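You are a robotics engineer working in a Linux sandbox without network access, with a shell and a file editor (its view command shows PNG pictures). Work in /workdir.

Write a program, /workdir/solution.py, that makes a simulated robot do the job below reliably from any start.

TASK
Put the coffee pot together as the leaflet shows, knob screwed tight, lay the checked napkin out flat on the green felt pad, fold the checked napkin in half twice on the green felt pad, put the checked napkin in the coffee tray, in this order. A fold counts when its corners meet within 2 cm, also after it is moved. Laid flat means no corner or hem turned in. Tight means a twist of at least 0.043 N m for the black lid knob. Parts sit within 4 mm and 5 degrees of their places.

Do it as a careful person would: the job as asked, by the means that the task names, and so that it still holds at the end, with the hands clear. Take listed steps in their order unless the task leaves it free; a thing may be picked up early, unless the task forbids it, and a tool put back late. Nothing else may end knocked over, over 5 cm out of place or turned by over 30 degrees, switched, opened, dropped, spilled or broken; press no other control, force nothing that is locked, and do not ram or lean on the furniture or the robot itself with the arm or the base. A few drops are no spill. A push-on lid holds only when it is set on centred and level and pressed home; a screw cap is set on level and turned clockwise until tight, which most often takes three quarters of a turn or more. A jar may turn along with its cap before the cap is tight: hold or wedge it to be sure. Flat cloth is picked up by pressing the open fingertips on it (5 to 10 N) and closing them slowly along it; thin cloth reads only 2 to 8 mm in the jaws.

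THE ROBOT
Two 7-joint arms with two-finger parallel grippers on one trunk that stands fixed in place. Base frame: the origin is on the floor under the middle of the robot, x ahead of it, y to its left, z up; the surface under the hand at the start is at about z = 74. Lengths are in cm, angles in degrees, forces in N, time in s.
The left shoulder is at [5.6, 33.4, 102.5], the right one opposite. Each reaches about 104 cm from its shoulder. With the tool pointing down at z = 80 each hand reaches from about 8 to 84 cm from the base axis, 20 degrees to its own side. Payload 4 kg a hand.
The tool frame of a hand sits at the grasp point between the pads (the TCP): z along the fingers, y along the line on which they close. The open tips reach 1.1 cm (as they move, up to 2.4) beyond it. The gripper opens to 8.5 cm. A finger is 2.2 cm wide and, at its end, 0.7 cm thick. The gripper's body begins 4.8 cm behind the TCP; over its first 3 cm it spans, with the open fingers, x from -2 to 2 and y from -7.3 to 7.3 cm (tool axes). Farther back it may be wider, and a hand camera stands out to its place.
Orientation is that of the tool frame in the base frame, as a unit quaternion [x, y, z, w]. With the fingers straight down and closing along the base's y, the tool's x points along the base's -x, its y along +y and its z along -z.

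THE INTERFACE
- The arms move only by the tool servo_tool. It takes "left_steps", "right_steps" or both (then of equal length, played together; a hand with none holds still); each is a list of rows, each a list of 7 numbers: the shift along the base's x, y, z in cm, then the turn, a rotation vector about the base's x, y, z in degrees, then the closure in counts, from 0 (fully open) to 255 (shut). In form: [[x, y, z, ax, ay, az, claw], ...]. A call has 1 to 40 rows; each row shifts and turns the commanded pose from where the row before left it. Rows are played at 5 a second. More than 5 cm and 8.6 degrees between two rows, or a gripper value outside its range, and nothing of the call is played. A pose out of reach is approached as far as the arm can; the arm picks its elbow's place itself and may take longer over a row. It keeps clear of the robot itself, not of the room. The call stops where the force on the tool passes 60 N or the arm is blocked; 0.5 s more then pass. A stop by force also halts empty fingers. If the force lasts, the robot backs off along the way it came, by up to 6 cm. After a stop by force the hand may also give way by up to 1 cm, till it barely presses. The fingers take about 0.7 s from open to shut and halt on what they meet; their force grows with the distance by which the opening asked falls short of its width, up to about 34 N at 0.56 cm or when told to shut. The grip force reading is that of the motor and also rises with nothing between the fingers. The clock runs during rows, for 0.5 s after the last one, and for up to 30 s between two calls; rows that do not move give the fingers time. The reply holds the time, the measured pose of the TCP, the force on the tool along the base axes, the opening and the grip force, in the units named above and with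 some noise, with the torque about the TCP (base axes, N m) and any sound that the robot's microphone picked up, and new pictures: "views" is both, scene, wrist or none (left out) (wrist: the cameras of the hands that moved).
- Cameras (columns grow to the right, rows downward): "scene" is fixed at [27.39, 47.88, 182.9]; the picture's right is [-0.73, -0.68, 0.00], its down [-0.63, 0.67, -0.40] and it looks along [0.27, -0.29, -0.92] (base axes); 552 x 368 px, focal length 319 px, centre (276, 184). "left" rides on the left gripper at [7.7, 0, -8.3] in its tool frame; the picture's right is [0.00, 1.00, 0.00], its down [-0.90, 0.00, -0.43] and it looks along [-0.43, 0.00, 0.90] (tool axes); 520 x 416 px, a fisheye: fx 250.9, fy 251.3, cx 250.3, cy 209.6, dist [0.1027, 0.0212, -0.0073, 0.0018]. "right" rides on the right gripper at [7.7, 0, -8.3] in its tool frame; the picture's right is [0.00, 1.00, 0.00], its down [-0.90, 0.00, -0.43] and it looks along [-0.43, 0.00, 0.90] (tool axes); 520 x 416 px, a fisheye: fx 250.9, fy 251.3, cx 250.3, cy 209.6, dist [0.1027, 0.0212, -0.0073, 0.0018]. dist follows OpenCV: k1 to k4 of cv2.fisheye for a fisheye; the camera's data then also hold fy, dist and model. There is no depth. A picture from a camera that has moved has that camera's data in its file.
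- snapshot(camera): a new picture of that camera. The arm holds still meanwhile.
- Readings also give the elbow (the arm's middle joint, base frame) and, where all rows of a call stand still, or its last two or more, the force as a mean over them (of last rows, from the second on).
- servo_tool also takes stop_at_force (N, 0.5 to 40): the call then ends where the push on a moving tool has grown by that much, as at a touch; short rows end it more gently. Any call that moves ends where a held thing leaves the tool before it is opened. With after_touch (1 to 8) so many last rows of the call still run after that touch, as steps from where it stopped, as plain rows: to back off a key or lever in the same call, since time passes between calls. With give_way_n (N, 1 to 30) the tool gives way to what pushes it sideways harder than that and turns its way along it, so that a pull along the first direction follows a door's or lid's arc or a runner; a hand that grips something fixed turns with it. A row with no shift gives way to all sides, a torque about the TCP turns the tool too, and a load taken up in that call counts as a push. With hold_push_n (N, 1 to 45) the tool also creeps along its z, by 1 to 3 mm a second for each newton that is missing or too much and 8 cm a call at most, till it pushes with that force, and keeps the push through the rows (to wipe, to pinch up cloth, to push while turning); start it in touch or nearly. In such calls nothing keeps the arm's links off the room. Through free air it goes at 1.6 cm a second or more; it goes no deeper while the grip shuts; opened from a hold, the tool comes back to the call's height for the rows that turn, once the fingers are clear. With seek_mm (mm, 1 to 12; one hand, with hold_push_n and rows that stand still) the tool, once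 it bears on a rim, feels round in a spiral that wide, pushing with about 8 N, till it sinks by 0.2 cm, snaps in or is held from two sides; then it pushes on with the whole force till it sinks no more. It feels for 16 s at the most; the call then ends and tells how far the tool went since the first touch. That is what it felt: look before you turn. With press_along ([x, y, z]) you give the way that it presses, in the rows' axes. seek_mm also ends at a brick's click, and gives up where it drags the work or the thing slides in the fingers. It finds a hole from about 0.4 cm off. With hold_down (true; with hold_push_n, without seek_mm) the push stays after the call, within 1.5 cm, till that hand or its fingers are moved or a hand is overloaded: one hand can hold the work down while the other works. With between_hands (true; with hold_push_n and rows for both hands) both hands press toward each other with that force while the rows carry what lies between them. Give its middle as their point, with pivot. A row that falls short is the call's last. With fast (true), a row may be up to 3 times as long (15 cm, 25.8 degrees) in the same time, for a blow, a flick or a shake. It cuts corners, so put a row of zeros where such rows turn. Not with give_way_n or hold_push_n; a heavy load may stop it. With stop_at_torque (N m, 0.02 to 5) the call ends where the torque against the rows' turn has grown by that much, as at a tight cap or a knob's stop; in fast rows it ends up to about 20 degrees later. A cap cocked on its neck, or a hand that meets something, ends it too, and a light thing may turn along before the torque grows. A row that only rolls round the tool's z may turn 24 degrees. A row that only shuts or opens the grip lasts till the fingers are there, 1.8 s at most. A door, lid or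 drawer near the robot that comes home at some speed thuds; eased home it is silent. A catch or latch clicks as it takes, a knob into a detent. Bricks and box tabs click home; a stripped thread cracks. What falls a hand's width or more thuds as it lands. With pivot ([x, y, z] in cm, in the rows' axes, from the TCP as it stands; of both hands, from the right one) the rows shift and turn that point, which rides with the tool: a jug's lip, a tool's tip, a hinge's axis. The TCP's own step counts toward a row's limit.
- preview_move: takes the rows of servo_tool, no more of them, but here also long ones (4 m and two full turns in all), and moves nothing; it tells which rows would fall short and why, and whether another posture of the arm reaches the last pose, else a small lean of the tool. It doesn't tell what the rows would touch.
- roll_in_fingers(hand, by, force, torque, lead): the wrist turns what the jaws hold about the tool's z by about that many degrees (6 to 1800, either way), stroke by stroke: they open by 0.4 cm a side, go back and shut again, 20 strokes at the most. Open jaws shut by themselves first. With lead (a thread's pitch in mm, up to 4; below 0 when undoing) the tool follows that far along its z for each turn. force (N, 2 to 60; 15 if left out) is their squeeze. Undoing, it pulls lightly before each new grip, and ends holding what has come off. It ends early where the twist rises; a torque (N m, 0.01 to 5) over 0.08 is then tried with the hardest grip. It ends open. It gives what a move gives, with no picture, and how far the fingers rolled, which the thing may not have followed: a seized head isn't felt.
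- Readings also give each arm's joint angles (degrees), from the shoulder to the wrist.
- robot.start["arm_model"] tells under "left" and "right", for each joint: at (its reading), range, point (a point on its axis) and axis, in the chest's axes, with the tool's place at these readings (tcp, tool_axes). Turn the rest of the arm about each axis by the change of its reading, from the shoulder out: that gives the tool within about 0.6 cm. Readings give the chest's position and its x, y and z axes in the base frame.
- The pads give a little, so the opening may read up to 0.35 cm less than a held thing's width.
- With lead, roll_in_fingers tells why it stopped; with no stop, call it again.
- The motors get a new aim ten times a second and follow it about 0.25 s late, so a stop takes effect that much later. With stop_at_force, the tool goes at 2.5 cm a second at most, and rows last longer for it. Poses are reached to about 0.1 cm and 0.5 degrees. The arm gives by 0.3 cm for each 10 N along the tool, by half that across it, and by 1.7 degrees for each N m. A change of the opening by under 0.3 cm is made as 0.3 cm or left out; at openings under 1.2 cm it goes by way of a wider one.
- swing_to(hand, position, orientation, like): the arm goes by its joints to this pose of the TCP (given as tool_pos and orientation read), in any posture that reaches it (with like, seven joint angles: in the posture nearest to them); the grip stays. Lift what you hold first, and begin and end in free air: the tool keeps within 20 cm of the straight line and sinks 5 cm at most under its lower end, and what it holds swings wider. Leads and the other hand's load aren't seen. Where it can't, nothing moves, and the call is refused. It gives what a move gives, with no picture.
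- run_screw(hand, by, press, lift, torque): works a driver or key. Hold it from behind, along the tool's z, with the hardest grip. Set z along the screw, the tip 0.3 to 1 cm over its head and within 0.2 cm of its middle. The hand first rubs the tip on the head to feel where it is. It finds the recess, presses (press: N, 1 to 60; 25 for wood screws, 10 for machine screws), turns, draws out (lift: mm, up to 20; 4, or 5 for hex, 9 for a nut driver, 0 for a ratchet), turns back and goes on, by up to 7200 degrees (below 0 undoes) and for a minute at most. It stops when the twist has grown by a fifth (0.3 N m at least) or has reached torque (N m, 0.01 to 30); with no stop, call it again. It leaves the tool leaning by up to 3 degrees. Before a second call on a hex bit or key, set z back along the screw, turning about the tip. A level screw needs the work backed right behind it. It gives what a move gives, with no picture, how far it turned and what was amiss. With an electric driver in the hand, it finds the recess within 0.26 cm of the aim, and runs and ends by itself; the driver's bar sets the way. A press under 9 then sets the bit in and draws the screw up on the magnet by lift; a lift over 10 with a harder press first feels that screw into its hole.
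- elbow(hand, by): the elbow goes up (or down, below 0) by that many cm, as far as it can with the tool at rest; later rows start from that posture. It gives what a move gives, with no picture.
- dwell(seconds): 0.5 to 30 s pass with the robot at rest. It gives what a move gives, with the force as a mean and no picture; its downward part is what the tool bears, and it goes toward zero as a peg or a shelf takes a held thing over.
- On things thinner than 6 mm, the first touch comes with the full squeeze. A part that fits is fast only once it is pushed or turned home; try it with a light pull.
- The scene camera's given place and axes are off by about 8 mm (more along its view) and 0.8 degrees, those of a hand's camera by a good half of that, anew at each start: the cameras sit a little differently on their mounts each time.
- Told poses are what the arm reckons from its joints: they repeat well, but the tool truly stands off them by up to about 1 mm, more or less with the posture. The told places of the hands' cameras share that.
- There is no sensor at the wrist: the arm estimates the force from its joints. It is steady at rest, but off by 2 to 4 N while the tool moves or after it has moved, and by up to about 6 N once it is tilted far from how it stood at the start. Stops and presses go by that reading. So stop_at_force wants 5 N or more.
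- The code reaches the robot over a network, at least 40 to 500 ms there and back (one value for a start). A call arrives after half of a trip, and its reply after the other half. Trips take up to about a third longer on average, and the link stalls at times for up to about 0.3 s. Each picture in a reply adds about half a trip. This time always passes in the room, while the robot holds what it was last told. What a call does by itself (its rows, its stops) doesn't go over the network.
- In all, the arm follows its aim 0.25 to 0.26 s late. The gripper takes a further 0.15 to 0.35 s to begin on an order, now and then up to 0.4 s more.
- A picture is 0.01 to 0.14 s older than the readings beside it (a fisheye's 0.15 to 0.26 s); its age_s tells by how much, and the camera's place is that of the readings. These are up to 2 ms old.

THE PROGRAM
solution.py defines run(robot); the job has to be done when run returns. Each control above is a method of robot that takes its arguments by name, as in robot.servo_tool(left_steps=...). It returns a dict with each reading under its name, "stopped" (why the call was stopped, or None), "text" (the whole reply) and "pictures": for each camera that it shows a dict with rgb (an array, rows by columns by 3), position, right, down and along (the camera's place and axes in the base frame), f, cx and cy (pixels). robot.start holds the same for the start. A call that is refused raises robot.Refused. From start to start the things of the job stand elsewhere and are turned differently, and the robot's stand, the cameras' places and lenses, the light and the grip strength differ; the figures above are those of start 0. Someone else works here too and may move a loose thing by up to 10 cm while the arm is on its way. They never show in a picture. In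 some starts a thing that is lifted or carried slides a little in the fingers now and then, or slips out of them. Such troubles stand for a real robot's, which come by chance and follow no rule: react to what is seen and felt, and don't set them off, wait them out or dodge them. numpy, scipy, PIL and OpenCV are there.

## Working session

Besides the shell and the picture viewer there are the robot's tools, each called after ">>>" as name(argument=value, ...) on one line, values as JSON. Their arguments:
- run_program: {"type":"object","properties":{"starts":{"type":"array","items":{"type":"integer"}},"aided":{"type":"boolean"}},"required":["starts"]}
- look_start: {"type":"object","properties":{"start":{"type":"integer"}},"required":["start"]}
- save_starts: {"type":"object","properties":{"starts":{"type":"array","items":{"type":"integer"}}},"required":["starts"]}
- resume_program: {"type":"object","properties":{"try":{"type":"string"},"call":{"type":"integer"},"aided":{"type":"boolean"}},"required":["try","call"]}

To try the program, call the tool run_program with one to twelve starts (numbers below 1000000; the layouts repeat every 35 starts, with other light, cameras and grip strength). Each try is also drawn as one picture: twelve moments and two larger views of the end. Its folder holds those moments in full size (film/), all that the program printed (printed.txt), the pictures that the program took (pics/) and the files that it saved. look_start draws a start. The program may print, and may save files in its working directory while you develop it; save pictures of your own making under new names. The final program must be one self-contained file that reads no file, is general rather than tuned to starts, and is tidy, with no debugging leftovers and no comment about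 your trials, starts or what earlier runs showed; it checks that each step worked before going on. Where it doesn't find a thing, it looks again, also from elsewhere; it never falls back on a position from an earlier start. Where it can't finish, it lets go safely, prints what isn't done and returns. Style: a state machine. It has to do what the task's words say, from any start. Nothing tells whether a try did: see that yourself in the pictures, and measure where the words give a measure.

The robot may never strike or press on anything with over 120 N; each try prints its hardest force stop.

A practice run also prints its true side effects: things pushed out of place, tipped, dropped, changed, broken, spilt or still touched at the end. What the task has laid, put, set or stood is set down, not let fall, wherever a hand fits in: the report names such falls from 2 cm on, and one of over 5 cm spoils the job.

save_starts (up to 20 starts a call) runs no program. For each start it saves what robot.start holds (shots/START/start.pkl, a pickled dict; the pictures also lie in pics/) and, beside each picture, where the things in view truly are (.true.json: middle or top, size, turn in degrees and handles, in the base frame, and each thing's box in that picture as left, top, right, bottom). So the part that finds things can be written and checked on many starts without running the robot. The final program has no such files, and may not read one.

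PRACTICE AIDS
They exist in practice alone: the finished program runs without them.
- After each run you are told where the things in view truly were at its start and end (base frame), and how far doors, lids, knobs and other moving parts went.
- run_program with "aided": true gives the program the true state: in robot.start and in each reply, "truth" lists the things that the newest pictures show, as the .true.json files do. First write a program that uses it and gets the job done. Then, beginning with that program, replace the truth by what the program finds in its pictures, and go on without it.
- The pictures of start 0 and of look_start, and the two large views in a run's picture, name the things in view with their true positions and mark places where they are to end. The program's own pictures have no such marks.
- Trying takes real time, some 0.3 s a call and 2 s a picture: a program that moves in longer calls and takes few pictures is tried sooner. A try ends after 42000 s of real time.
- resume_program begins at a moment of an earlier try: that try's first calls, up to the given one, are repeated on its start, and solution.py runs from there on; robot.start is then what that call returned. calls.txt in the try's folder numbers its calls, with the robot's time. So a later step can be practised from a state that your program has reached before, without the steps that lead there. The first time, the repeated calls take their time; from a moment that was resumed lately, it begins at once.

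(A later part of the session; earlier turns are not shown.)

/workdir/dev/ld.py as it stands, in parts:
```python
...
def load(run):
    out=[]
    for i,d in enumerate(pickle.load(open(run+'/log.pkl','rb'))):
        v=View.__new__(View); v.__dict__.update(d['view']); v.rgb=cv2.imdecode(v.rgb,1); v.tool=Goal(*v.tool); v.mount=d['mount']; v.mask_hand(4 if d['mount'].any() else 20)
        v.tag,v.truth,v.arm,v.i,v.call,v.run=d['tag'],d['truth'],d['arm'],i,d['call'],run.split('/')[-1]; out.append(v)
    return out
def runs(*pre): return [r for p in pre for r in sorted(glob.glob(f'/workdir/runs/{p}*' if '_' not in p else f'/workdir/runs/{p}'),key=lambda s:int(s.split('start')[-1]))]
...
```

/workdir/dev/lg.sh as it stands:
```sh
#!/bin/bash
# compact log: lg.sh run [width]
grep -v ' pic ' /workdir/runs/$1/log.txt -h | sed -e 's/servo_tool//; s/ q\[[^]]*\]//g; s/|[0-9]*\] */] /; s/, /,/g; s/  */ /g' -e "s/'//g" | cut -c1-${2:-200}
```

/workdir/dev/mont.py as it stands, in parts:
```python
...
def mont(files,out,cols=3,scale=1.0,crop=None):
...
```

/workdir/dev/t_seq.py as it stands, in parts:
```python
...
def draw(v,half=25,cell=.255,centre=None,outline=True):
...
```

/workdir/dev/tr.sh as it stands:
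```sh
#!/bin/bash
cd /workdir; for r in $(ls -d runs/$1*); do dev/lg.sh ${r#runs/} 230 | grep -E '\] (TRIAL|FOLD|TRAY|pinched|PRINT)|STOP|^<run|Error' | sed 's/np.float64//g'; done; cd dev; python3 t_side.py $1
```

>>> run_program(starts=[0,1,2,3,4,5,6,7,8,9,10,11], aided=true)

```text
start 0: the program ran to its end; ended at 545 s after 176 calls; force stops 0; side effects: none; picture: runs/050_start0/film.png
truly, at the start (base frame, cm): blue enamel pot middle [68.5, 41.0, 80.0], turned 4.0 degrees; filter chamber middle [67.9, 66.3, 78.0], turned -10.0 degrees; coffee tamper middle [57.4, 54.8, 76.7], turned -101.0 degrees; water sieve middle [46.2, 59.4, 74.9], turned 87.0 degrees; enamel lid middle [40.1, 39.5, 75.5], turned -43.0 degrees; black lid knob middle [46.9, 68.3, 75.1], turned 116.0 degrees; checked napkin middle [49.2, -12.9, 75.8], its own corners [[43.3, -4.1, 74.1], [40.6, -12.7, 74.6], [50.3, -15.0, 79.6], [51.6, -5.1, 74.1]], 20% lying open; green felt pad top [58.0, 15.3, 74.4], turned -90.0 degrees; coffee tray top [84.9, -15.4, 74.5], turned -112.0 degrees
truly, at the end (base frame, cm): blue enamel pot middle [68.5, 41.0, 80.0], turned 4.0 degrees; filter chamber middle [67.9, 66.3, 78.0], turned -10.0 degrees; coffee tamper middle [57.4, 54.8, 76.7], turned -101.0 degrees; water sieve middle [46.2, 59.4, 74.9], turned 87.0 degrees; enamel lid middle [40.1, 39.5, 75.5], turned -43.0 degrees; black lid knob middle [46.9, 68.3, 75.1], turned 116.0 degrees; checked napkin middle [67.4, 16.7, 75.0], its own corners [[70.9, 34.5, 77.3], [56.8, 13.8, 75.6], [72.6, -4.3, 75.9], [54.7, 15.3, 74.5]], 44% lying open; green felt pad top [58.0, 15.3, 74.4], turned -90.0 degrees; coffee tray top [84.9, -15.4, 74.5], turned -112.0 degrees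; leaflet middle [90.6, 41.9, 87.3], turned -91.0 degrees; coffee tray middle [84.9, -15.4, 75.5], turned -112.0 degrees
lay_by_two: the fingers do not hold the cloth
lay_by_two: the fingers do not hold the cloth
lay_by_two: the fingers do not hold the cloth
lay_by_two: the fingers do not hold the cloth
lay_by_two: the fingers do not hold the cloth
Spreading False

start 1: the program ran to its end; ended at 499 s after 159 calls; force stops 0; side effects: none; picture: runs/050_start1/film.png
truly, at the start (base frame, cm): blue enamel pot middle [65.6, 41.9, 80.0], turned -3.0 degrees; filter chamber middle [72.8, 59.4, 78.0], turned 3.0 degrees; coffee tamper middle [58.7, 53.6, 76.7], turned -78.0 degrees; water sieve middle [44.7, 63.5, 74.9], turned 30.0 degrees; enamel lid middle [44.8, 42.1, 75.5], turned -172.0 degrees; black lid knob middle [55.6, 72.8, 75.1], turned -65.0 degrees; checked napkin middle [49.9, -21.1, 75.7], its own corners [[43.6, -12.6, 74.4], [40.6, -18.7, 75.1], [61.1, -23.3, 74.1], [53.5, -15.2, 74.1]], 23% lying open; green felt pad top [58.0, 15.3, 74.4], turned -90.0 degrees; coffee tray top [83.2, -15.6, 74.5], turned -86.0 degrees
truly, at the end (base frame, cm): blue enamel pot middle [65.6, 41.9, 80.0], turned -3.0 degrees; filter chamber middle [72.8, 59.4, 78.0], turned 3.0 degrees; coffee tamper middle [58.7, 53.6, 76.7], turned -78.0 degrees; water sieve middle [44.7, 63.5, 74.9], turned 30.0 degrees; enamel lid middle [44.8, 42.1, 75.5], turned -172.0 degrees; black lid knob middle [55.6, 72.8, 75.1], turned -65.0 degrees; checked napkin middle [85.7, -18.1, 75.4], its own corners [[79.7, -11.9, 74.6], [77.9, -13.5, 74.5], [77.6, -9.7, 74.6], [80.3, -8.9, 75.3]], 25% lying open; green felt pad top [58.0, 15.3, 74.4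], turned -90.0 degrees; coffee tray top [83.2, -15.6, 74.5], turned -86.0 degrees; coffee tray middle [83.2, -15.6, 75.5], turned -86.0 degrees
lay_by_two: the fingers do not hold the cloth
Spreading True
Folding True
Stowing True

start 2: the program ran to its end; ended at 542 s after 154 calls; force stops 0; side effects: none; picture: runs/050_start2/film.png
truly, at the start (base frame, cm): blue enamel pot middle [73.8, 36.0, 80.0], turned 4.0 degrees; filter chamber middle [73.4, 59.9, 78.0], turned 114.0 degrees; coffee tamper middle [58.1, 40.0, 76.7], turned -81.0 degrees; water sieve middle [55.2, 61.4, 74.9], turned -57.0 degrees; enamel lid middle [46.5, 34.7, 75.5], turned 156.0 degrees; black lid knob middle [70.5, 48.4, 75.1], turned -158.0 degrees; checked napkin middle [56.4, -25.2, 75.9], its own corners [[50.4, -14.8, 74.1], [46.7, -23.6, 74.9], [62.7, -26.1, 75.9], [57.3, -21.1, 74.4]], 20% lying open; green felt pad top [63.0, 10.3, 74.4], turned -90.0 degrees; coffee tray top [82.4, -24.2, 74.5], turned -65.0 degrees; coffee tray middle [82.4, -24.2, 75.5], turned -65.0 degrees
truly, at the end (base frame, cm): blue enamel pot middle [73.8, 36.0, 80.0], turned 4.0 degrees; filter chamber middle [73.4, 59.9, 78.0], turned 114.0 degrees; coffee tamper middle [58.1, 40.0, 76.7], turned -81.0 degrees; water sieve middle [55.2, 61.4, 74.9], turned -57.0 degrees; enamel lid middle [46.5, 34.7, 75.5], turned 156.0 degrees; black lid knob middle [70.5, 48.4, 75.1], turned -158.0 degrees; checked napkin middle [84.4, -22.1, 75.7], its own corners [[76.6, -28.6, 74.6], [77.0, -15.8, 77.4], [80.4, -9.4, 74.6], [76.6, -22.1, 74.6]], 29% lying open; green felt pad top [63.0, 10.3, 74.4], turned -90.0 degrees; coffee tray top [82.4, -24.2, 74.5], turned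 -65.0 degrees; coffee tray middle [82.4, -24.2, 75.5], turned -65.0 degrees
lay_by_two: the fingers do not hold the cloth
Spreading True
Folding True
tow: the fingers do not hold the cloth
Stowing True

start 3: the program ran to its end; ended at 608 s after 181 calls; force stops 0; side effects: none; picture: runs/050_start3/film.png
truly, at the start (base frame, cm): blue enamel pot middle [65.5, 25.6, 80.0], turned 5.0 degrees; filter chamber middle [74.2, 49.6, 78.0], turned -169.0 degrees; coffee tamper middle [51.0, 38.2, 76.7], turned -113.0 degrees; water sieve middle [55.7, 50.9, 74.9], turned -74.0 degrees; enamel lid middle [47.4, 23.9, 75.5], turned 102.0 degrees; black lid knob middle [43.2, 39.4, 75.1], turned 148.0 degrees; checked napkin middle [47.8, -29.4, 75.9], its own corners [[45.2, -19.9, 74.1], [38.5, -26.3, 74.2], [52.6, -30.5, 77.5], [50.9, -24.6, 74.7]], 19% lying open; green felt pad top [58.0, 0.3, 74.4], turned -90.0 degrees; coffee tray top [77.7, -37.0, 74.5], turned -113.0 degrees; coffee tray middle [77.7, -37.0, 75.5], turned -113.0 degrees
truly, at the end (base frame, cm): blue enamel pot middle [65.5, 25.6, 80.0], turned 5.0 degrees; filter chamber middle [74.2, 49.6, 78.0], turned -169.0 degrees; coffee tamper middle [51.0, 38.2, 76.7], turned -113.0 degrees; water sieve middle [55.7, 50.9, 74.9], turned -74.0 degrees; enamel lid middle [47.4, 23.9, 75.5], turned 102.0 degrees; black lid knob middle [43.2, 39.4, 75.1], turned 148.0 degrees; checked napkin middle [79.9, -39.0, 75.4], its own corners [[73.1, -30.0, 74.6], [83.3, -31.5, 75.7], [78.8, -29.6, 75.3], [73.5, -29.8, 75.6]], 24% lying open; green felt pad top [58.0, 0.3, 74.4], turned -90.0 degrees; coffee tray top [77.7, -37.0, 74.5], turned -113.0 degrees; coffee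 tray middle [77.7, -37.0, 75.5], turned -113.0 degrees
lay_by_two: the fingers do not hold the cloth
lay_by_two: no clear way for the left hand
Spreading True
fold_once: the fingers do not hold the cloth
Folding True
Stowing True

start 4: the program ran to its end; ended at 458 s after 151 calls; force stops 0; side effects: none; picture: runs/050_start4/film.png
truly, at the start (base frame, cm): blue enamel pot middle [62.9, 25.7, 80.0], turned 3.0 degrees; filter chamber middle [74.4, 39.5, 78.0], turned -179.0 degrees; coffee tamper middle [64.3, 53.5, 76.7], turned -34.0 degrees; water sieve middle [44.0, 41.1, 74.9], turned 82.0 degrees; enamel lid middle [44.2, 28.9, 75.5], turned -4.0 degrees; black lid knob middle [60.3, 38.9, 75.1], turned -51.0 degrees; checked napkin middle [48.8, -38.3, 75.7], its own corners [[39.8, -28.1, 77.2], [38.9, -34.6, 75.0], [57.0, -41.7, 74.1], [51.0, -33.8, 74.7]], 25% lying open; green felt pad top [58.0, 0.3, 74.4], turned -90.0 degrees; coffee tray top [80.2, -31.1, 74.5], turned -54.0 degrees
truly, at the end (base frame, cm): blue enamel pot middle [62.9, 25.7, 80.0], turned 3.0 degrees; filter chamber middle [74.4, 39.5, 78.0], turned -179.0 degrees; coffee tamper middle [64.3, 53.5, 76.7], turned -34.0 degrees; water sieve middle [44.0, 41.1, 74.9], turned 82.0 degrees; enamel lid middle [44.2, 28.9, 75.5], turned -4.0 degrees; black lid knob middle [60.3, 38.9, 75.1], turned -51.0 degrees; checked napkin middle [67.6, -24.2, 75.9], its own corners [[61.7, -14.9, 74.5], [66.4, -15.5, 74.5], [57.3, -22.6, 74.9], [58.1, -19.6, 75.2]], 29% lying open; green felt pad top [58.0, 0.3, 74.4], turned -90.0 degrees; coffee tray top [80.2, -31.1, 74.5], turned -54.0 degrees
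Spreading True
Folding True
tow: the fingers do not hold the cloth
tow: the fingers do not hold the cloth
Stowing False

start 5: the program ran to its end; ended at 384 s after 129 calls; force stops 0; side effects: none; picture: runs/050_start5/film.png
truly, at the start (base frame, cm): blue enamel pot middle [67.5, 29.8, 80.0], turned 24.0 degrees; filter chamber middle [75.0, 46.5, 78.0], turned 94.0 degrees; coffee tamper middle [61.5, 45.4, 76.7], turned 124.0 degrees; water sieve middle [51.8, 60.1, 74.9], turned -166.0 degrees; enamel lid middle [47.2, 35.0, 75.5], turned -18.0 degrees; black lid knob middle [51.9, 47.5, 75.1], turned -37.0 degrees; checked napkin middle [56.9, -21.4, 75.5], its own corners [[49.5, -11.1, 74.5], [47.5, -18.6, 75.4], [66.1, -27.6, 74.1], [58.1, -14.6, 75.8]], 24% lying open; green felt pad top [63.0, 5.3, 74.4], turned -90.0 degrees; coffee tray top [89.7, -28.6, 74.5], turned -68.0 degrees
truly, at the end (base frame, cm): blue enamel pot middle [67.5, 29.8, 80.0], turned 24.0 degrees; filter chamber middle [75.0, 46.5, 78.0], turned 94.0 degrees; coffee tamper middle [61.5, 45.4, 76.7], turned 124.0 degrees; water sieve middle [51.8, 60.1, 74.9], turned -166.0 degrees; enamel lid middle [47.2, 35.0, 75.5], turned -18.0 degrees; black lid knob middle [51.9, 47.5, 75.1], turned -37.0 degrees; checked napkin middle [91.3, -28.7, 75.0], its own corners [[88.5, -17.6, 75.7], [81.9, -26.9, 75.7], [80.8, -26.6, 74.9], [83.1, -20.8, 74.6]], 29% lying open; green felt pad top [63.0, 5.3, 74.4], turned -90.0 degrees; coffee tray top [89.7, -28.6, 74.5], turned -68.0 degrees; coffee tray middle [89.7, -28.6, 75.5], turned -68.0 degrees
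Spreading True
Folding True
Stowing True

start 6: the program ran to its end; ended at 496 s after 164 calls; force stops 0; side effects: none; picture: runs/050_start6/film.png
truly, at the start (base frame, cm): blue enamel pot middle [65.7, 30.9, 80.0], turned -23.0 degrees; filter chamber middle [64.2, 56.2, 78.0], turned -9.0 degrees; coffee tamper middle [59.9, 45.7, 76.7], turned 90.0 degrees; water sieve middle [45.4, 42.1, 74.9], turned -94.0 degrees; enamel lid middle [45.1, 28.4, 75.5], turned -84.0 degrees; black lid knob middle [46.5, 54.9, 75.1], turned 83.0 degrees; checked napkin middle [48.2, -25.6, 76.1], its own corners [[44.6, -15.5, 74.1], [42.4, -24.4, 76.1], [49.9, -27.5, 78.4], [50.7, -18.9, 75.2]], 19% lying open; green felt pad top [58.0, 5.3, 74.4], turned -90.0 degrees; coffee tray top [82.0, -27.7, 74.5], turned -59.0 degrees
truly, at the end (base frame, cm): blue enamel pot middle [65.7, 30.9, 80.0], turned -23.0 degrees; filter chamber middle [64.2, 56.2, 78.0], turned -9.0 degrees; coffee tamper middle [59.9, 45.7, 76.7], turned 90.0 degrees; water sieve middle [45.4, 42.1, 74.9], turned -94.0 degrees; enamel lid middle [45.1, 28.4, 75.5], turned -84.0 degrees; black lid knob middle [46.5, 54.9, 75.1], turned 83.0 degrees; checked napkin middle [58.6, 6.7, 74.5], its own corners [[43.8, 23.3, 74.5], [42.1, -8.1, 74.5], [73.6, -10.2, 74.5], [72.7, 18.5, 75.3]], 98% lying open; green felt pad top [58.0, 5.3, 74.4], turned -90.0 degrees; coffee tray top [82.0, -27.7, 74.5], turned -59.0 degrees; leaflet middle [92.6, 14.2, 87.3], turned -96.0 degrees; coffee tray middle [82.0, -27.7, 75.5], turned -59.0 degrees
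lay_by_two: the fingers do not hold the cloth
lay_by_two: the fingers do not hold the cloth
Spreading False

start 7: the program ran to its end; ended at 433 s after 148 calls; force stops 0; side effects: none; picture: runs/050_start7/film.png
truly, at the start (base frame, cm): blue enamel pot middle [68.4, 40.0, 80.0], turned -3.0 degrees; filter chamber middle [67.9, 52.7, 78.0], turned -81.0 degrees; coffee tamper middle [50.1, 54.6, 76.7], turned 36.0 degrees; water sieve middle [50.0, 67.5, 74.9], turned 104.0 degrees; enamel lid middle [46.3, 39.4, 75.5], turned -94.0 degrees; black lid knob middle [62.7, 63.2, 75.1], turned 28.0 degrees; checked napkin middle [48.9, -18.4, 76.1], its own corners [[41.9, -8.6, 74.1], [40.3, -19.7, 74.1], [50.7, -18.5, 80.0], [50.6, -11.0, 74.1]], 20% lying open; green felt pad top [58.0, 15.3, 74.4], turned -90.0 degrees; coffee tray top [75.4, -18.1, 74.5], turned -87.0 degrees
truly, at the end (base frame, cm): blue enamel pot middle [68.4, 40.0, 80.0], turned -3.0 degrees; filter chamber middle [67.9, 52.7, 78.0], turned -81.0 degrees; coffee tamper middle [50.1, 54.6, 76.7], turned 36.0 degrees; water sieve middle [50.0, 67.5, 74.9], turned 104.0 degrees; enamel lid middle [46.3, 39.4, 75.5], turned -94.0 degrees; black lid knob middle [62.7, 63.2, 75.1], turned 28.0 degrees; checked napkin middle [76.7, -19.7, 74.9], its own corners [[71.0, -10.3, 74.6], [70.5, -12.2, 76.1], [69.0, -13.5, 75.0], [71.2, -12.9, 75.1]], 27% lying open; green felt pad top [58.0, 15.3, 74.4], turned -90.0 degrees; coffee tray top [75.4, -18.1, 74.5], turned -87.0 degrees; coffee tray middle [75.4, -18.1, 75.5], turned -87.0 degrees
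lay_by_one: the fingers do not hold the cloth
Spreading True
Folding True
tow: the fingers do not hold the cloth
Stowing True

start 8: the program ran to its end; ended at 456 s after 147 calls; force stops 0; side effects: none; picture: runs/050_start8/film.png
truly, at the start (base frame, cm): blue enamel pot middle [70.8, 23.2, 80.0], turned 0.0 degrees; filter chamber middle [67.5, 35.0, 78.0], turned -90.0 degrees; coffee tamper middle [74.7, 47.2, 76.7], turned 142.0 degrees; water sieve middle [50.7, 42.6, 74.9], turned 95.0 degrees; enamel lid middle [52.0, 21.6, 75.5], turned -84.0 degrees; black lid knob middle [51.5, 30.7, 75.1], turned 150.0 degrees; checked napkin middle [51.8, -40.8, 75.6], its own corners [[45.0, -32.5, 74.1], [41.5, -40.5, 75.0], [62.3, -44.3, 74.2], [52.2, -35.5, 74.8]], 23% lying open; green felt pad top [58.0, -4.7, 74.4], turned -90.0 degrees; coffee tray top [87.5, -28.6, 74.5], turned -118.0 degrees
truly, at the end (base frame, cm): blue enamel pot middle [70.8, 23.2, 80.0], turned 0.0 degrees; filter chamber middle [67.5, 35.0, 78.0], turned -90.0 degrees; coffee tamper middle [74.7, 47.2, 76.7], turned 142.0 degrees; water sieve middle [50.7, 42.6, 74.9], turned 95.0 degrees; enamel lid middle [52.0, 21.6, 75.5], turned -84.0 degrees; black lid knob middle [51.5, 30.7, 75.1], turned 150.0 degrees; checked napkin middle [86.8, -32.0, 75.2], its own corners [[81.3, -23.1, 74.6], [84.5, -21.6, 74.7], [82.1, -22.9, 74.6], [80.4, -24.8, 74.7]], 25% lying open; green felt pad top [58.0, -4.7, 74.4], turned -90.0 degrees; coffee tray top [87.5, -28.6, 74.5], turned -118.0 degrees; coffee tray middle [87.5, -28.6, 75.5], turned -118.0 degrees
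lay_by_two: the fingers do not hold the cloth
Spreading True
Folding True
Stowing True

start 9: the program ran to its end; ended at 529 s after 166 calls; force stops 0; side effects: none; picture: runs/050_start9/film.png
truly, at the start (base frame, cm): blue enamel pot middle [65.2, 29.8, 80.0], turned 15.0 degrees; filter chamber middle [67.0, 51.6, 78.0], turned 1.0 degrees; coffee tamper middle [55.9, 44.4, 76.7], turned -82.0 degrees; water sieve middle [53.6, 57.3, 74.9], turned 31.0 degrees; enamel lid middle [43.4, 31.3, 75.5], turned -128.0 degrees; black lid knob middle [47.9, 42.5, 75.1], turned -133.0 degrees; checked napkin middle [49.0, -24.4, 76.2], its own corners [[44.4, -15.5, 74.1], [39.8, -23.6, 75.0], [56.9, -28.3, 74.5], [50.9, -19.0, 74.2]], 18% lying open; green felt pad top [58.0, 5.3, 74.4], turned -90.0 degrees; coffee tray top [76.8, -27.1, 74.5], turned -92.0 degrees
truly, at the end (base frame, cm): blue enamel pot middle [65.2, 29.8, 80.0], turned 15.0 degrees; filter chamber middle [67.0, 51.6, 78.0], turned 1.0 degrees; coffee tamper middle [55.9, 44.4, 76.7], turned -82.0 degrees; water sieve middle [53.6, 57.3, 74.9], turned 31.0 degrees; enamel lid middle [43.4, 31.3, 75.5], turned -128.0 degrees; black lid knob middle [47.9, 42.5, 75.1], turned -133.0 degrees; checked napkin middle [57.7, 4.2, 74.5], its own corners [[72.4, 20.1, 75.0], [43.4, 17.8, 74.5], [42.6, -11.6, 74.5], [73.6, -10.3, 76.0]], 97% lying open; green felt pad top [58.0, 5.3, 74.4], turned -90.0 degrees; coffee tray top [76.8, -27.1, 74.5], turned -92.0 degrees; leaflet middle [90.9, 33.6, 87.3], turned -86.0 degrees; coffee tray middle [76.8, -27.1, 75.5], turned -92.0 degrees
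lay_by_two: the fingers do not hold the cloth
lay_by_two: the fingers do not hold the cloth
lay_by_two: the fingers do not hold the cloth
lay_by_two: the fingers do not hold the cloth
Spreading False

start 10: the program ran to its end; ended at 569 s after 172 calls; force stops 0; side effects: none; picture: runs/050_start10/film.png
truly, at the start (base frame, cm): blue enamel pot middle [69.4, 38.9, 80.0], turned -15.0 degrees; filter chamber middle [72.1, 59.3, 78.0], turned -70.0 degrees; coffee tamper middle [57.6, 63.0, 76.7], turned -3.0 degrees; water sieve middle [50.7, 48.4, 74.9], turned -80.0 degrees; enamel lid middle [48.2, 33.3, 75.5], turned -44.0 degrees; black lid knob middle [46.2, 62.5, 75.1], turned -40.0 degrees; checked napkin middle [56.6, -26.0, 75.5], its own corners [[48.7, -13.9, 74.1], [46.5, -22.2, 74.7], [63.4, -32.3, 74.1], [62.2, -20.2, 74.4]], 31% lying open; green felt pad top [63.0, 10.3, 74.4], turned -90.0 degrees; coffee tray top [82.4, -24.0, 74.5], turned -72.0 degrees
truly, at the end (base frame, cm): blue enamel pot middle [69.4, 38.9, 80.0], turned -15.0 degrees; filter chamber middle [72.1, 59.3, 78.0], turned -70.0 degrees; coffee tamper middle [57.6, 63.0, 76.7], turned -3.0 degrees; water sieve middle [50.7, 48.4, 74.9], turned -80.0 degrees; enamel lid middle [47.8, 34.7, 75.5], turned -48.0 degrees; black lid knob middle [46.2, 62.5, 75.1], turned -40.0 degrees; checked napkin middle [84.9, -25.1, 75.1], its own corners [[73.5, -28.4, 76.2], [75.7, -19.2, 75.3], [81.5, -13.5, 74.6], [79.0, -18.5, 74.7]], 31% lying open; green felt pad top [63.0, 10.3, 74.4], turned -90.0 degrees; coffee tray top [82.4, -24.0, 74.5], turned -72.0 degrees; coffee tray middle [82.4, -24.0, 75.5], turned -72.0 degrees
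lay_by_two: the fingers do not hold the cloth
Spreading True
Folding True
tow: the fingers do not hold the cloth
Stowing True

start 11: the program ran to its end; ended at 438 s after 145 calls; force stops 0; side effects: none; picture: runs/050_start11/film.png
truly, at the start (base frame, cm): blue enamel pot middle [71.1, 21.6, 80.0], turned 2.0 degrees; filter chamber middle [74.5, 39.7, 78.0], turned -148.0 degrees; coffee tamper middle [48.2, 49.2, 76.7], turned -108.0 degrees; water sieve middle [48.1, 35.1, 74.9], turned -69.0 degrees; enamel lid middle [42.0, 20.2, 75.5], turned -169.0 degrees; black lid knob middle [58.9, 41.3, 75.1], turned 66.0 degrees; checked napkin middle [49.3, -39.8, 75.9], its own corners [[46.1, -30.7, 74.1], [40.6, -36.5, 74.1], [53.1, -41.2, 78.1], [56.5, -35.7, 74.7]], 20% lying open; green felt pad top [58.0, -4.7, 74.4], turned -90.0 degrees; coffee tray top [88.7, -34.3, 74.5], turned -57.0 degrees
truly, at the end (base frame, cm): blue enamel pot middle [71.1, 21.6, 80.0], turned 2.0 degrees; filter chamber middle [74.5, 39.7, 78.0], turned -148.0 degrees; coffee tamper middle [48.2, 49.2, 76.7], turned -108.0 degrees; water sieve middle [48.1, 35.1, 74.9], turned -69.0 degrees; enamel lid middle [42.0, 20.2, 75.5], turned -169.0 degrees; black lid knob middle [58.9, 41.3, 75.1], turned 66.0 degrees; checked napkin middle [90.9, -35.2, 75.0], its own corners [[80.6, -35.6, 75.4], [83.2, -30.8, 76.4], [80.9, -30.2, 75.1], [82.8, -32.2, 75.3]], 27% lying open; green felt pad top [58.0, -4.7, 74.4], turned -90.0 degrees; coffee tray top [88.7, -34.3, 74.5], turned -57.0 degrees; coffee tray middle [88.7, -34.3, 75.5], turned -57.0 degrees
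Spreading True
Folding True
tow: the fingers do not hold the cloth
Stowing True
```

```bash
cd /workdir; for n in 1 2 3 4 5 7 8 10 11; do echo "== $n"; dev/lg.sh 050_start$n 215 | grep -E '\] (FLAT|FOLD|TRAY|PLAN|TRIAL)' | sed 's/np.float64//g; s/array//g'; done
```

```text
== 1
[340] FLAT gaps 45.19 hems [30.7 31.24 30.93 30.55] miss [0.35 0.37 0.34 0.14] 0.91 [[74.6 30.3 74.6] [73.6 -0.7 74.5] [42.4 -1.4 74.5] [43.4 29.4 75.1]]
[340] PLAN -74 -1.03 [(right,([ 2.,24., 1.])),(left,([ 2.,24., 1.]))]
[381] TRIAL hang [0.21,0.21] [[68.9 31.5 79.7] [68.7 27.1 79.2] [37.8 21.9 77.4] [38.6 25.2 80.1]]
[386] TRIAL down [0.21,0.23] [[71.8 22.5 74.7] [70.8 22.2 74.5] [40. 14.7 74.5] [41.7 13.3 75.1]]
[397] FOLD1 gaps [0.91 2.06] hems [30.77 15.66 32.23 15.77] miss [0.71 0.96 0.26 0.29] 2.23 [[71.3 22.6 74.8] [70.5 22.3 74.5] [39.8 14.2 74.5] [41.4 13.1 75.2]]
[397] PLAN 0 4.00 [(left,([-74., 6.,-23.])),(right,([-74., -6., 23.]))]
[426] TRIAL hang [0.27,0.23] [[44.8 15.6 77.3] [42.8 14.3 76.9] [40.1 17.3 76.6] [40.4 18.4 79.9]]
[431] TRIAL down [0.27,0.23] [[51.4 16. 74.5] [51.8 13.7 74.5] [49.5 17.7 74.5] [51.9 18.8 75. ]]
[443] FOLD2 gaps 5.12 hems [16.05 13.28 17.6 15.48] miss [0.26 0.12 0.12 1.56] 0.65 [[52. 16.9 74.5] [51.7 13.9 74.5] [49.3 17.9 74.5] [51.7 19. 75. ]]
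[451] PLAN -41.00 5.00 [([-45., 0., 0.]),([-44., 24., 0.])]
[482] TRIAL towed [8.53,0.23] [[ 80. -11.9 74.6] [ 78.3 -13.6 74.5] [ 78. -9.8 74.6] [ 80.8 -9.1 75.4]]
[499] TRAY 5.25 [[ 79.7 -11.9 74.6] [ 77.9 -13.5 74.5] [ 77.6 -9.7 74.6] [ 80.3 -8.9 75.3]]
== 2
[310] FLAT gaps 44.97 hems [31.58 30.72 30.79 31.82] miss [0.35 0.74 0.12 0.42] 0.47 [[46. -6.4 74.5] [77.3 -5. 74.5] [77.6 25.6 74.5] [46.6 25.3 74.5]]
[310] PLAN -74 0.06 [(right,([ 1.,36., 1.])),(left,([ 1.,24., 0.]))]
[376] TRIAL hang [0.27,0.27] [[41.4 19.5 80.6] [71.7 25.5 78.6] [73.2 26.9 78.3] [43. 19. 77.8]]
[382] TRIAL down [0.27,0.27] [[44.5 5.6 74.6] [74.2 16.8 74.9] [76. 17.5 74.9] [45.3 10.4 74.5]]
[395] FOLD1 gaps [1.88 4.46] hems [30.72 13.7 30.85 14.77] miss [0.64 0.08 0.09 0.11] 2.17 [[44.6 4.6 74.7] [74. 16.5 75. ] [75.7 17.3 75. ] [45.3 9. 74.5]]
[395] PLAN 0 3.76 [(left,([102., 3.,-12.])),(right,([-78., -5., 23.]))]
[429] TRIAL hang [0.17,0.21] [[42.7 -0.4 75.5] [51.6 -0.1 74.9] [46.2 13.4 79.4] [45.3 8.1 77.3]]
[435] TRIAL down [0.17,0.21] [[51.4 -0.4 76.3] [52.7 -0.3 74.5] [57.2 14. 74.8] [54.2 9.2 74.5]]
[448] FOLD2 gaps 15.92 hems [19.16 14.34 15.45 18.43] miss [1.42 0.28 0.14 2.04] 4.01 [[51.3 -0.3 76.2] [52.7 -0.3 74.5] [57.7 14.2 74.7] [54.7 9.7 74.5]]
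[457] PLAN -21.00 5.29 [([-49., 0., 0.]),([-32., 24., 0.])]
[492] PLAN -21.00 5.30 [([-57., 0., 0.]),([-32., 24., 0.])]
[522] TRIAL towed [8.53,0.21] [[ 77.5 -29.3 74.8] [ 77.1 -15.8 77.7] [ 80.7 -8.7 75.8] [ 76.8 -22.1 74.6]]
[541] TRAY 19.57 [[ 76.6 -28.6 74.6] [ 77. -15.8 77.4] [ 80.4 -9.4 74.6] [ 76.6 -22.1 74.6]]
== 3
[392] FLAT gaps 44.90 hems [31.51 31.2 31.34 31.23] miss [0.35 0.12 0.69 0.07] 0.59 [[ 71.9 -16.9 74.8] [ 72.5 14.2 74.5] [ 41. 14.1 74.5] [ 40.5 -17.3 74.6]]
[392] PLAN -82 3.72 [(right,([ 2.,24., 1.])),(left,([ 2.,12., 0.]))]
[448] FLAT gaps 41.06 hems [31.31 27.81 31.41 24.5 ] miss [0.16 0.06 0.62 0.14] 0.75 [[ 72.3 -14.3 74.7] [ 71.1 13.4 74.5] [ 39.5 10.4 74.5] [ 41. -14.5 74.5]]
[448] PLAN -82 3.80 [(right,([ 4.,24., 2.])),(left,([ 4.,12., 1.]))]
[490] TRIAL hang [0.27,0.24] [[69.1 11.1 78.4] [67.4 13. 78.7] [36.9 7.7 81.2] [39. 7.7 78.5]]
[496] TRIAL down [0.32,0.24] [[70.3 2.8 74.5] [69.1 2.9 74.5] [38.3 -4.4 74.7] [39.5 -1.8 75.3]]
[507] FOLD1 gaps [1.62 3.05] hems [30.83 14.81 31.7 13.91] miss [0.14 0.29 0.06 0.47] 1.14 [[70.4 2.5 74.5] [69.8 1. 74.6] [38.6 -4.3 74.7] [39.6 -1.5 75.4]]
[507] PLAN 0 4.05 [(left,([ 99., 2.,-12.])),(right,([-81., -4., 24.]))]
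[536] TRIAL hang [1.16,0.41] [[46.3 -5.7 74.5] [44. -1.8 78.6] [41.1 -0.6 76.9] [41.8 -3. 74.5]]
[542] TRIAL down [1.16,0.53] [[51.6 -3.7 74.5] [55.6 0.8 75.5] [50. -0.1 74.9] [47.1 -4.2 74.6]]
[555] FOLD2 gaps 9.67 hems [15.23 11.07 19.48 10.14] miss [0.17 0.14 0.13 0.13] 5.44 [[51.6 -3.7 74.5] [55.5 1.1 75.5] [50.9 0.2 74.9] [47.4 -4.1 74.6]]
[564] PLAN -67.00 5.23 [([-24., 0., 0.]),([-67., 8., -8.])]
[588] TRIAL towed [8.48,0.2] [[ 73.5 -29.9 74.6] [ 83.6 -32.7 75.8] [ 79.2 -30.4 75. ] [ 73.9 -30. 75.7]]
[607] TRAY 10.37 [[ 73.1 -30. 74.6] [ 83.3 -31.5 75.7] [ 78.8 -29.6 75.3] [ 73.5 -29.8 75.6]]
== 4
[274] FLAT gaps 45.04 hems [31.5 31.07 30.49 31.67] miss [0.54 0.31 0.08 0.25] 0.45 [[ 73.4 16.6 74.5] [ 42.2 16.4 74.5] [ 41.3 -15. 74.5] [ 72.7 -14.2 75.3]]
[274] PLAN -90 3.00 [(left,([ 1.,36., 1.])),(right,([ 1.,24., 1.]))]
[314] TRIAL hang [0.2,0.2] [[72.7 10.6 78.7] [41.5 10.3 77.2] [37.2 10.7 80.9] [67.5 7.9 75.6]]
[319] TRIAL down [0.2,0.2] [[72.7 0.4 74.5] [41.1 3.1 74.5] [36.9 -2.7 74.5] [67.7 3.6 74.5]]
[333] FOLD1 gaps [6.05 7.13] hems [31.19 17.17 29.08 15.54] miss [0.49 0.47 2.86 0.05] 3.55 [[72.2 0.5 74.5] [40.5 1.7 74.5] [36.5 -4.2 74.5] [67. 3.6 74.5]]
[333] PLAN 0 4.33 [(left,([ 92., 1.,-24.])),(right,([-88., -0., 12.]))]
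[367] TRIAL hang [0.15,0.24] [[46.1 -0.4 76.6] [41.1 1.2 79.4] [41.9 -5.3 74.5] [46.2 -5.1 74.5]]
[372] TRIAL down [0.15,0.24] [[50.3 -0.8 74.5] [51.7 0.4 74.5] [46.4 -8.3 74.9] [48.9 -6.8 74.5]]
[384] FOLD2 gaps 11.65 hems [15.81 15.11 11.94 18.29] miss [0.29 0.07 0.47 0.52] 6.36 [[50.4 -0.8 74.5] [53. 1.4 74.5] [46.4 -8.2 74.5] [49. -6.9 74.5]]
[392] PLAN -9.00 5.42 [([-46., 0., 0.]),([-22., 24., 0.])]
[430] PLAN -9.00 5.42 [([-46., 0., 0.]),([-9.,24., 0.])]
== 5
[232] FLAT gaps 43.84 hems [30.86 31.2 30.6 31.14] miss [0.5 0.12 0.48 0.1 ] 0.54 [[ 47.4 19.4 74.5] [ 47.2 -11.6 75.1] [ 78.1 -11.2 75.4] [ 78.3 19.3 75.5]]
[232] PLAN -90 0.21 [(left,([ 3.,36., 2.])),(right,([ 3.,24., 1.]))]
[269] TRIAL hang [0.2,0.16] [[43.7 12.9 78.3] [44. 13.2 79.1] [74.7 11.2 77.4] [74.2 15.3 78.3]]
[274] TRIAL down [0.2,0.16] [[43.7 3.7 74.5] [44.1 2.5 74.5] [75.8 2.2 74.5] [74.8 3.8 75.5]]
[288] FOLD1 gaps [1.3 2.26] hems [31.05 16.02 31.59 14.72] miss [0.36 1.04 0.81 0.54] 0.83 [[43.7 3.8 74.5] [44.2 2.6 74.5] [75.8 2.1 74.5] [74.7 3.8 75.5]]
[288] PLAN 0 4.33 [(left,([ 91., 0.,-12.])),(right,([-89., -1., 24.]))]
[323] TRIAL hang [0.2,0.28] [[49.4 8.3 79.5] [46.3 1.2 74.8] [47.2 1. 74.5] [49.6 5. 76.7]]
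[328] TRIAL down [0.2,0.28] [[56.7 10.1 74.5] [52.7 1.1 75.5] [52.3 0.5 74.7] [56.2 4.4 74.5]]
[341] FOLD2 gaps 10.56 hems [16.34 14.97 12.25 20.88] miss [1.08 0.22 0.16 0.93] 4.60 [[57.2 9.6 74.5] [53.1 0.6 75.5] [52.6 0.1 74.7] [56.5 4.1 74.5]]
[348] PLAN -23.00 4.65 [([-40., 0., 0.]),([-32., 36., 0.])]
[367] TRIAL towed [8.52,0.16] [[ 88.5 -17.6 75.8] [ 82. -27.2 75.8] [ 80.9 -26.6 74.9] [ 83.2 -20.8 74.6]]
[384] TRAY 11.87 [[ 88.5 -17.6 75.7] [ 81.9 -26.9 75.7] [ 80.8 -26.6 74.9] [ 83.1 -20.8 74.6]]
== 7
[244] FLAT gaps 43.51 hems [31.24 31.52 30.46 30.57] miss [0.17 0.74 0.58 0.11] 0.61 [[73.2 29.7 74.5] [74.1 -0.5 75.8] [43.5 -1.4 74.5] [42.6 29.5 75. ]]
[244] PLAN -74 -1.06 [(right,([ 0.,24., 0.])),(left,([ 0.,24., 0.]))]
[288] TRIAL hang [0.2,0.2] [[67.7 31.9 77.2] [67.2 28.4 77.7] [38.2 21.5 77.8] [38.5 22.7 77.7]]
[293] TRIAL down [0.2,0.2] [[70.3 23.7 74.9] [69. 21.8 74.5] [40. 14.3 74.5] [40.5 15.5 75. ]]
[304] FOLD1 gaps [1.33 2.36] hems [30.5 15.93 31.92 15.67] miss [0.28 0.37 0.47 0.66] 0.85 [[70.3 23.7 75. ] [69. 21.8 74.5] [40. 14.4 74.5] [40.4 15.6 74.9]]
[304] PLAN 0 3.70 [(left,([-74., 10.,-35.])),(right,([-74., -3., 12.]))]
[334] TRIAL hang [0.24,0.28] [[44.5 16.7 77.4] [41.7 15.7 77.7] [41.2 16.1 76.7] [41.6 17.1 78.9]]
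[339] TRIAL down [0.24,0.28] [[51.6 17.9 74.5] [51.5 16.5 75.6] [49.8 16.4 75.8] [52. 17.5 75.6]]
[352] FOLD2 gaps 2.88 hems [15.89 15.77 17.28 16.76] miss [0.97 0.47 0.2 1.59] 0.38 [[52. 17.8 74.5] [51.2 16.4 75.5] [50.2 15.7 75.3] [52.2 16.8 75.2]]
[359] PLAN -41.00 5.18 [([-45., 0., 0.]),([-48., 12., 0.])]
[390] PLAN -41.00 5.18 [([-46., 0., 0.]),([-48., 12., 0.])]
[413] TRIAL towed [8.52,0.2] [[ 71.1 -10.2 74.6] [ 70.5 -12.1 76.1] [ 69.1 -13.6 75. ] [ 71.3 -12.9 75.1]]
[432] TRAY 3.79 [[ 71. -10.3 74.6] [ 70.5 -12.2 76.1] [ 69. -13.5 75. ] [ 71.2 -12.9 75.1]]
== 8
[299] FLAT gaps 45.18 hems [31.4 31.02 30.82 31.54] miss [0.54 0.38 0.18 0.09] 0.41 [[ 72.1 -20.9 74.5] [ 72.6 10. 74.5] [ 41.3 9.4 74.5] [ 40.8 -22.1 74.5]]
[299] PLAN -98 3.00 [(left,([ 1.,36., 1.])),(right,([ 1.,24., 1.]))]
[334] TRIAL hang [0.16,0.16] [[75.1 2.6 78. ] [74.1 3.9 76.7] [43.2 5.4 79.5] [44.1 5.4 77.5]]
[339] TRIAL down [0.16,0.16] [[74.2 -7. 74.7] [73.5 -4.9 74.6] [41.8 -2. 74.5] [43.2 -1.1 74.5]]
[349] FOLD1 gaps [1.53 2.15] hems [31.71 15.76 32.63 14.71] miss [1.32 0.97 1.19 1.24] 0.55 [[73.8 -7.6 74.6] [73. -5.6 74.6] [41.4 -3.2 74.5] [42.7 -2.4 74.5]]
[349] PLAN 0 4.20 [(left,([ 83., -1.,-12.])),(right,([-97., 3., 24.]))]
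[396] TRIAL hang [0.32,0.24] [[43.6 -4.2 76.8] [44.1 -2.2 78.4] [40.8 -6.1 77.6] [41.2 -6.5 76.7]]
[401] TRIAL down [0.32,0.28] [[49.4 -3.8 74.5] [51.7 -1.6 74.6] [49.3 -5.1 74.6] [49.1 -5.7 74.5]]
[414] FOLD2 gaps 4.80 hems [16.34 15.02 17.09 17.81] miss [1.74 0.61 0.23 2.01] 0.89 [[49.5 -4. 74.5] [51.8 -1.7 74.6] [50.3 -4.7 74.6] [49.3 -5.8 74.6]]
[421] PLAN -73.00 4.31 [([-46., 0., 0.]),([-58., 25.,-25.])]
[439] TRIAL towed [8.48,0.2] [[ 81.3 -23.1 74.6] [ 84.5 -21.7 74.7] [ 82.2 -23.4 74.7] [ 80.4 -24.9 74.7]]
[456] TRAY 5.20 [[ 81.3 -23.1 74.6] [ 84.5 -21.6 74.7] [ 82.1 -22.9 74.6] [ 80.4 -24.8 74.7]]
== 10
[370] FLAT gaps 44.41 hems [31.09 31.62 31.02 31.04] miss [0.12 0.35 0.67 0.06] 0.38 [[46.2 -6.8 74.5] [77. -5.8 75.5] [77.6 24.6 74.6] [46.4 24.5 74.5]]
[370] PLAN -74 0.68 [(right,([ 2.,36., 1.])),(left,([ 2.,24., 1.]))]
[412] TRIAL hang [0.19,0.15] [[41.1 18.6 80. ] [70.9 23.3 77.2] [73.8 28.2 78.7] [45.6 17.5 77.6]]
[418] TRIAL down [0.19,0.15] [[44. 6.7 74.8] [73.6 18. 74.5] [77.2 17.5 74.8] [46.3 12.3 74.5]]
[433] FOLD1 gaps [3.82 5.19] hems [32.07 15.92 29.64 17.25] miss [0.79 1.51 1.8 0.11] 4.26 [[44.1 6.1 74.7] [73.6 17.5 74.5] [77.3 16.6 74.8] [46.5 10.7 74.5]]
[433] PLAN 0 4.36 [(left,([-82., 5.,-36.])),(right,([-82., 0., 0.]))]
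[464] TRIAL hang [1.18,0.23] [[42.9 -1.6 74.5] [45.6 5.9 75.8] [47.4 11.9 78.8] [46.2 8.8 77.2]]
[469] TRIAL down [1.18,0.27] [[49.5 -2.6 74.8] [53.2 4.7 75.2] [57.6 11.8 74.5] [54.1 9.3 74.5]]
[482] FOLD2 gaps 16.56 hems [21.02 14.04 22.19 15.6 ] miss [0.16 0.05 0.12 6.02] 6.49 [[49.5 -2.6 74.8] [53. 4.8 75.2] [57.5 11.9 74.5] [54.2 9.3 74.5]]
[491] PLAN -27.00 4.98 [([-41., 0., 0.]),([-38., 24., 0.])]
[525] PLAN -27.00 5.15 [([-42., 0., 0.]),([-38., 24., 0.])]
[549] TRIAL towed [8.47,0.19] [[ 73.7 -28.9 76.3] [ 75.5 -19.2 75.3] [ 81.6 -13.3 74.6] [ 79. -18.5 74.7]]
[568] TRAY 16.99 [[ 73.5 -28.4 76.2] [ 75.7 -19.2 75.3] [ 81.5 -13.5 74.6] [ 79. -18.5 74.7]]
== 11
[238] FLAT gaps 44.13 hems [31.03 31.61 31.33 31.12] miss [0.38 0.33 0.34 0.61] 0.69 [[ 42. -21.5 74.5] [ 72.6 -21.1 76.5] [ 73.3 9.6 74.9] [ 42.5 9.1 74.5]]
[238] PLAN -98 3.00 [(left,([ 0.,36., 0.])),(right,([ 0.,24., 0.]))]
[279] TRIAL hang [0.2,0.2] [[43.3 5. 80.1] [73.8 -0.1 79. ] [76.3 1.5 79.2] [46. 6.9 77.3]]
[284] TRIAL down [0.2,0.2] [[41.9 -3.8 74.8] [71.8 -7.6 74.4] [75.2 -6.8 74.5] [44.7 -1.1 74.5]]
[296] FOLD1 gaps [3.4 3.56] hems [30.96 15.11 32.51 16.02] miss [0.74 0.34 0.79 1.37] 1.21 [[41.9 -3.8 74.9] [71.8 -7.5 74.4] [75.1 -6.7 74.5] [44.5 -1.4 74.5]]
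[296] PLAN 0 4.02 [(left,([ 80., -2.,-12.])),(right,([-100., 4., 24.]))]
[330] TRIAL hang [0.4,0.32] [[40.1 -5.4 75.5] [41.6 -4.9 79.9] [43.8 -3.4 77.4] [41.4 -2.6 77.9]]
[336] TRIAL down [0.32,0.36] [[49.4 -3.7 74.7] [54.4 -3.6 75. ] [52.2 -2.1 74.8] [51.9 -1.6 74.7]]
[350] FOLD2 gaps 4.90 hems [15.45 15.67 18.05 15.23] miss [0.42 0.44 0.21 2.14] 0.49 [[49.3 -4.7 75. ] [54.1 -3.7 75. ] [51.9 -2.4 74.9] [51.8 -2.7 74.9]]
[358] PLAN -11.00 5.11 [([-47., 0., 0.]),([-18., 36., 0.])]
[394] PLAN -11.00 5.11 [([-46., 0., 0.]),([-18., 36., 0.])]
[419] TRIAL towed [8.52,0.16] [[ 81.2 -35.6 76.3] [ 83.4 -30.8 76.5] [ 80.9 -30.2 75.1] [ 82.9 -32.2 75.4]]
[438] TRAY 5.55 [[ 80.6 -35.6 75.4] [ 83.2 -30.8 76.4] [ 80.9 -30.2 75.1] [ 82.8 -32.2 75.3]]
```

```bash
cd /workdir/dev; cat > t_f.py <<'E'
from t_seq import *
ims=[]
for r in runs(*sys.argv[1:]):
    V=[v for v in load(r) if 'look_at_cloth' in v.tag]
    S=[[v for v in V if k in v.tag] for k in('fold_once','fold_twice','check')]
    if all(S): ims+=[draw(s[-1 if i==0 else 0],19,.15,outline=False)[0] for i,s in enumerate(S)]
mont(ims,'/workdir/dev/o.png',6,1)
E
python3 t_f.py 050
```

```text
(no output)
```

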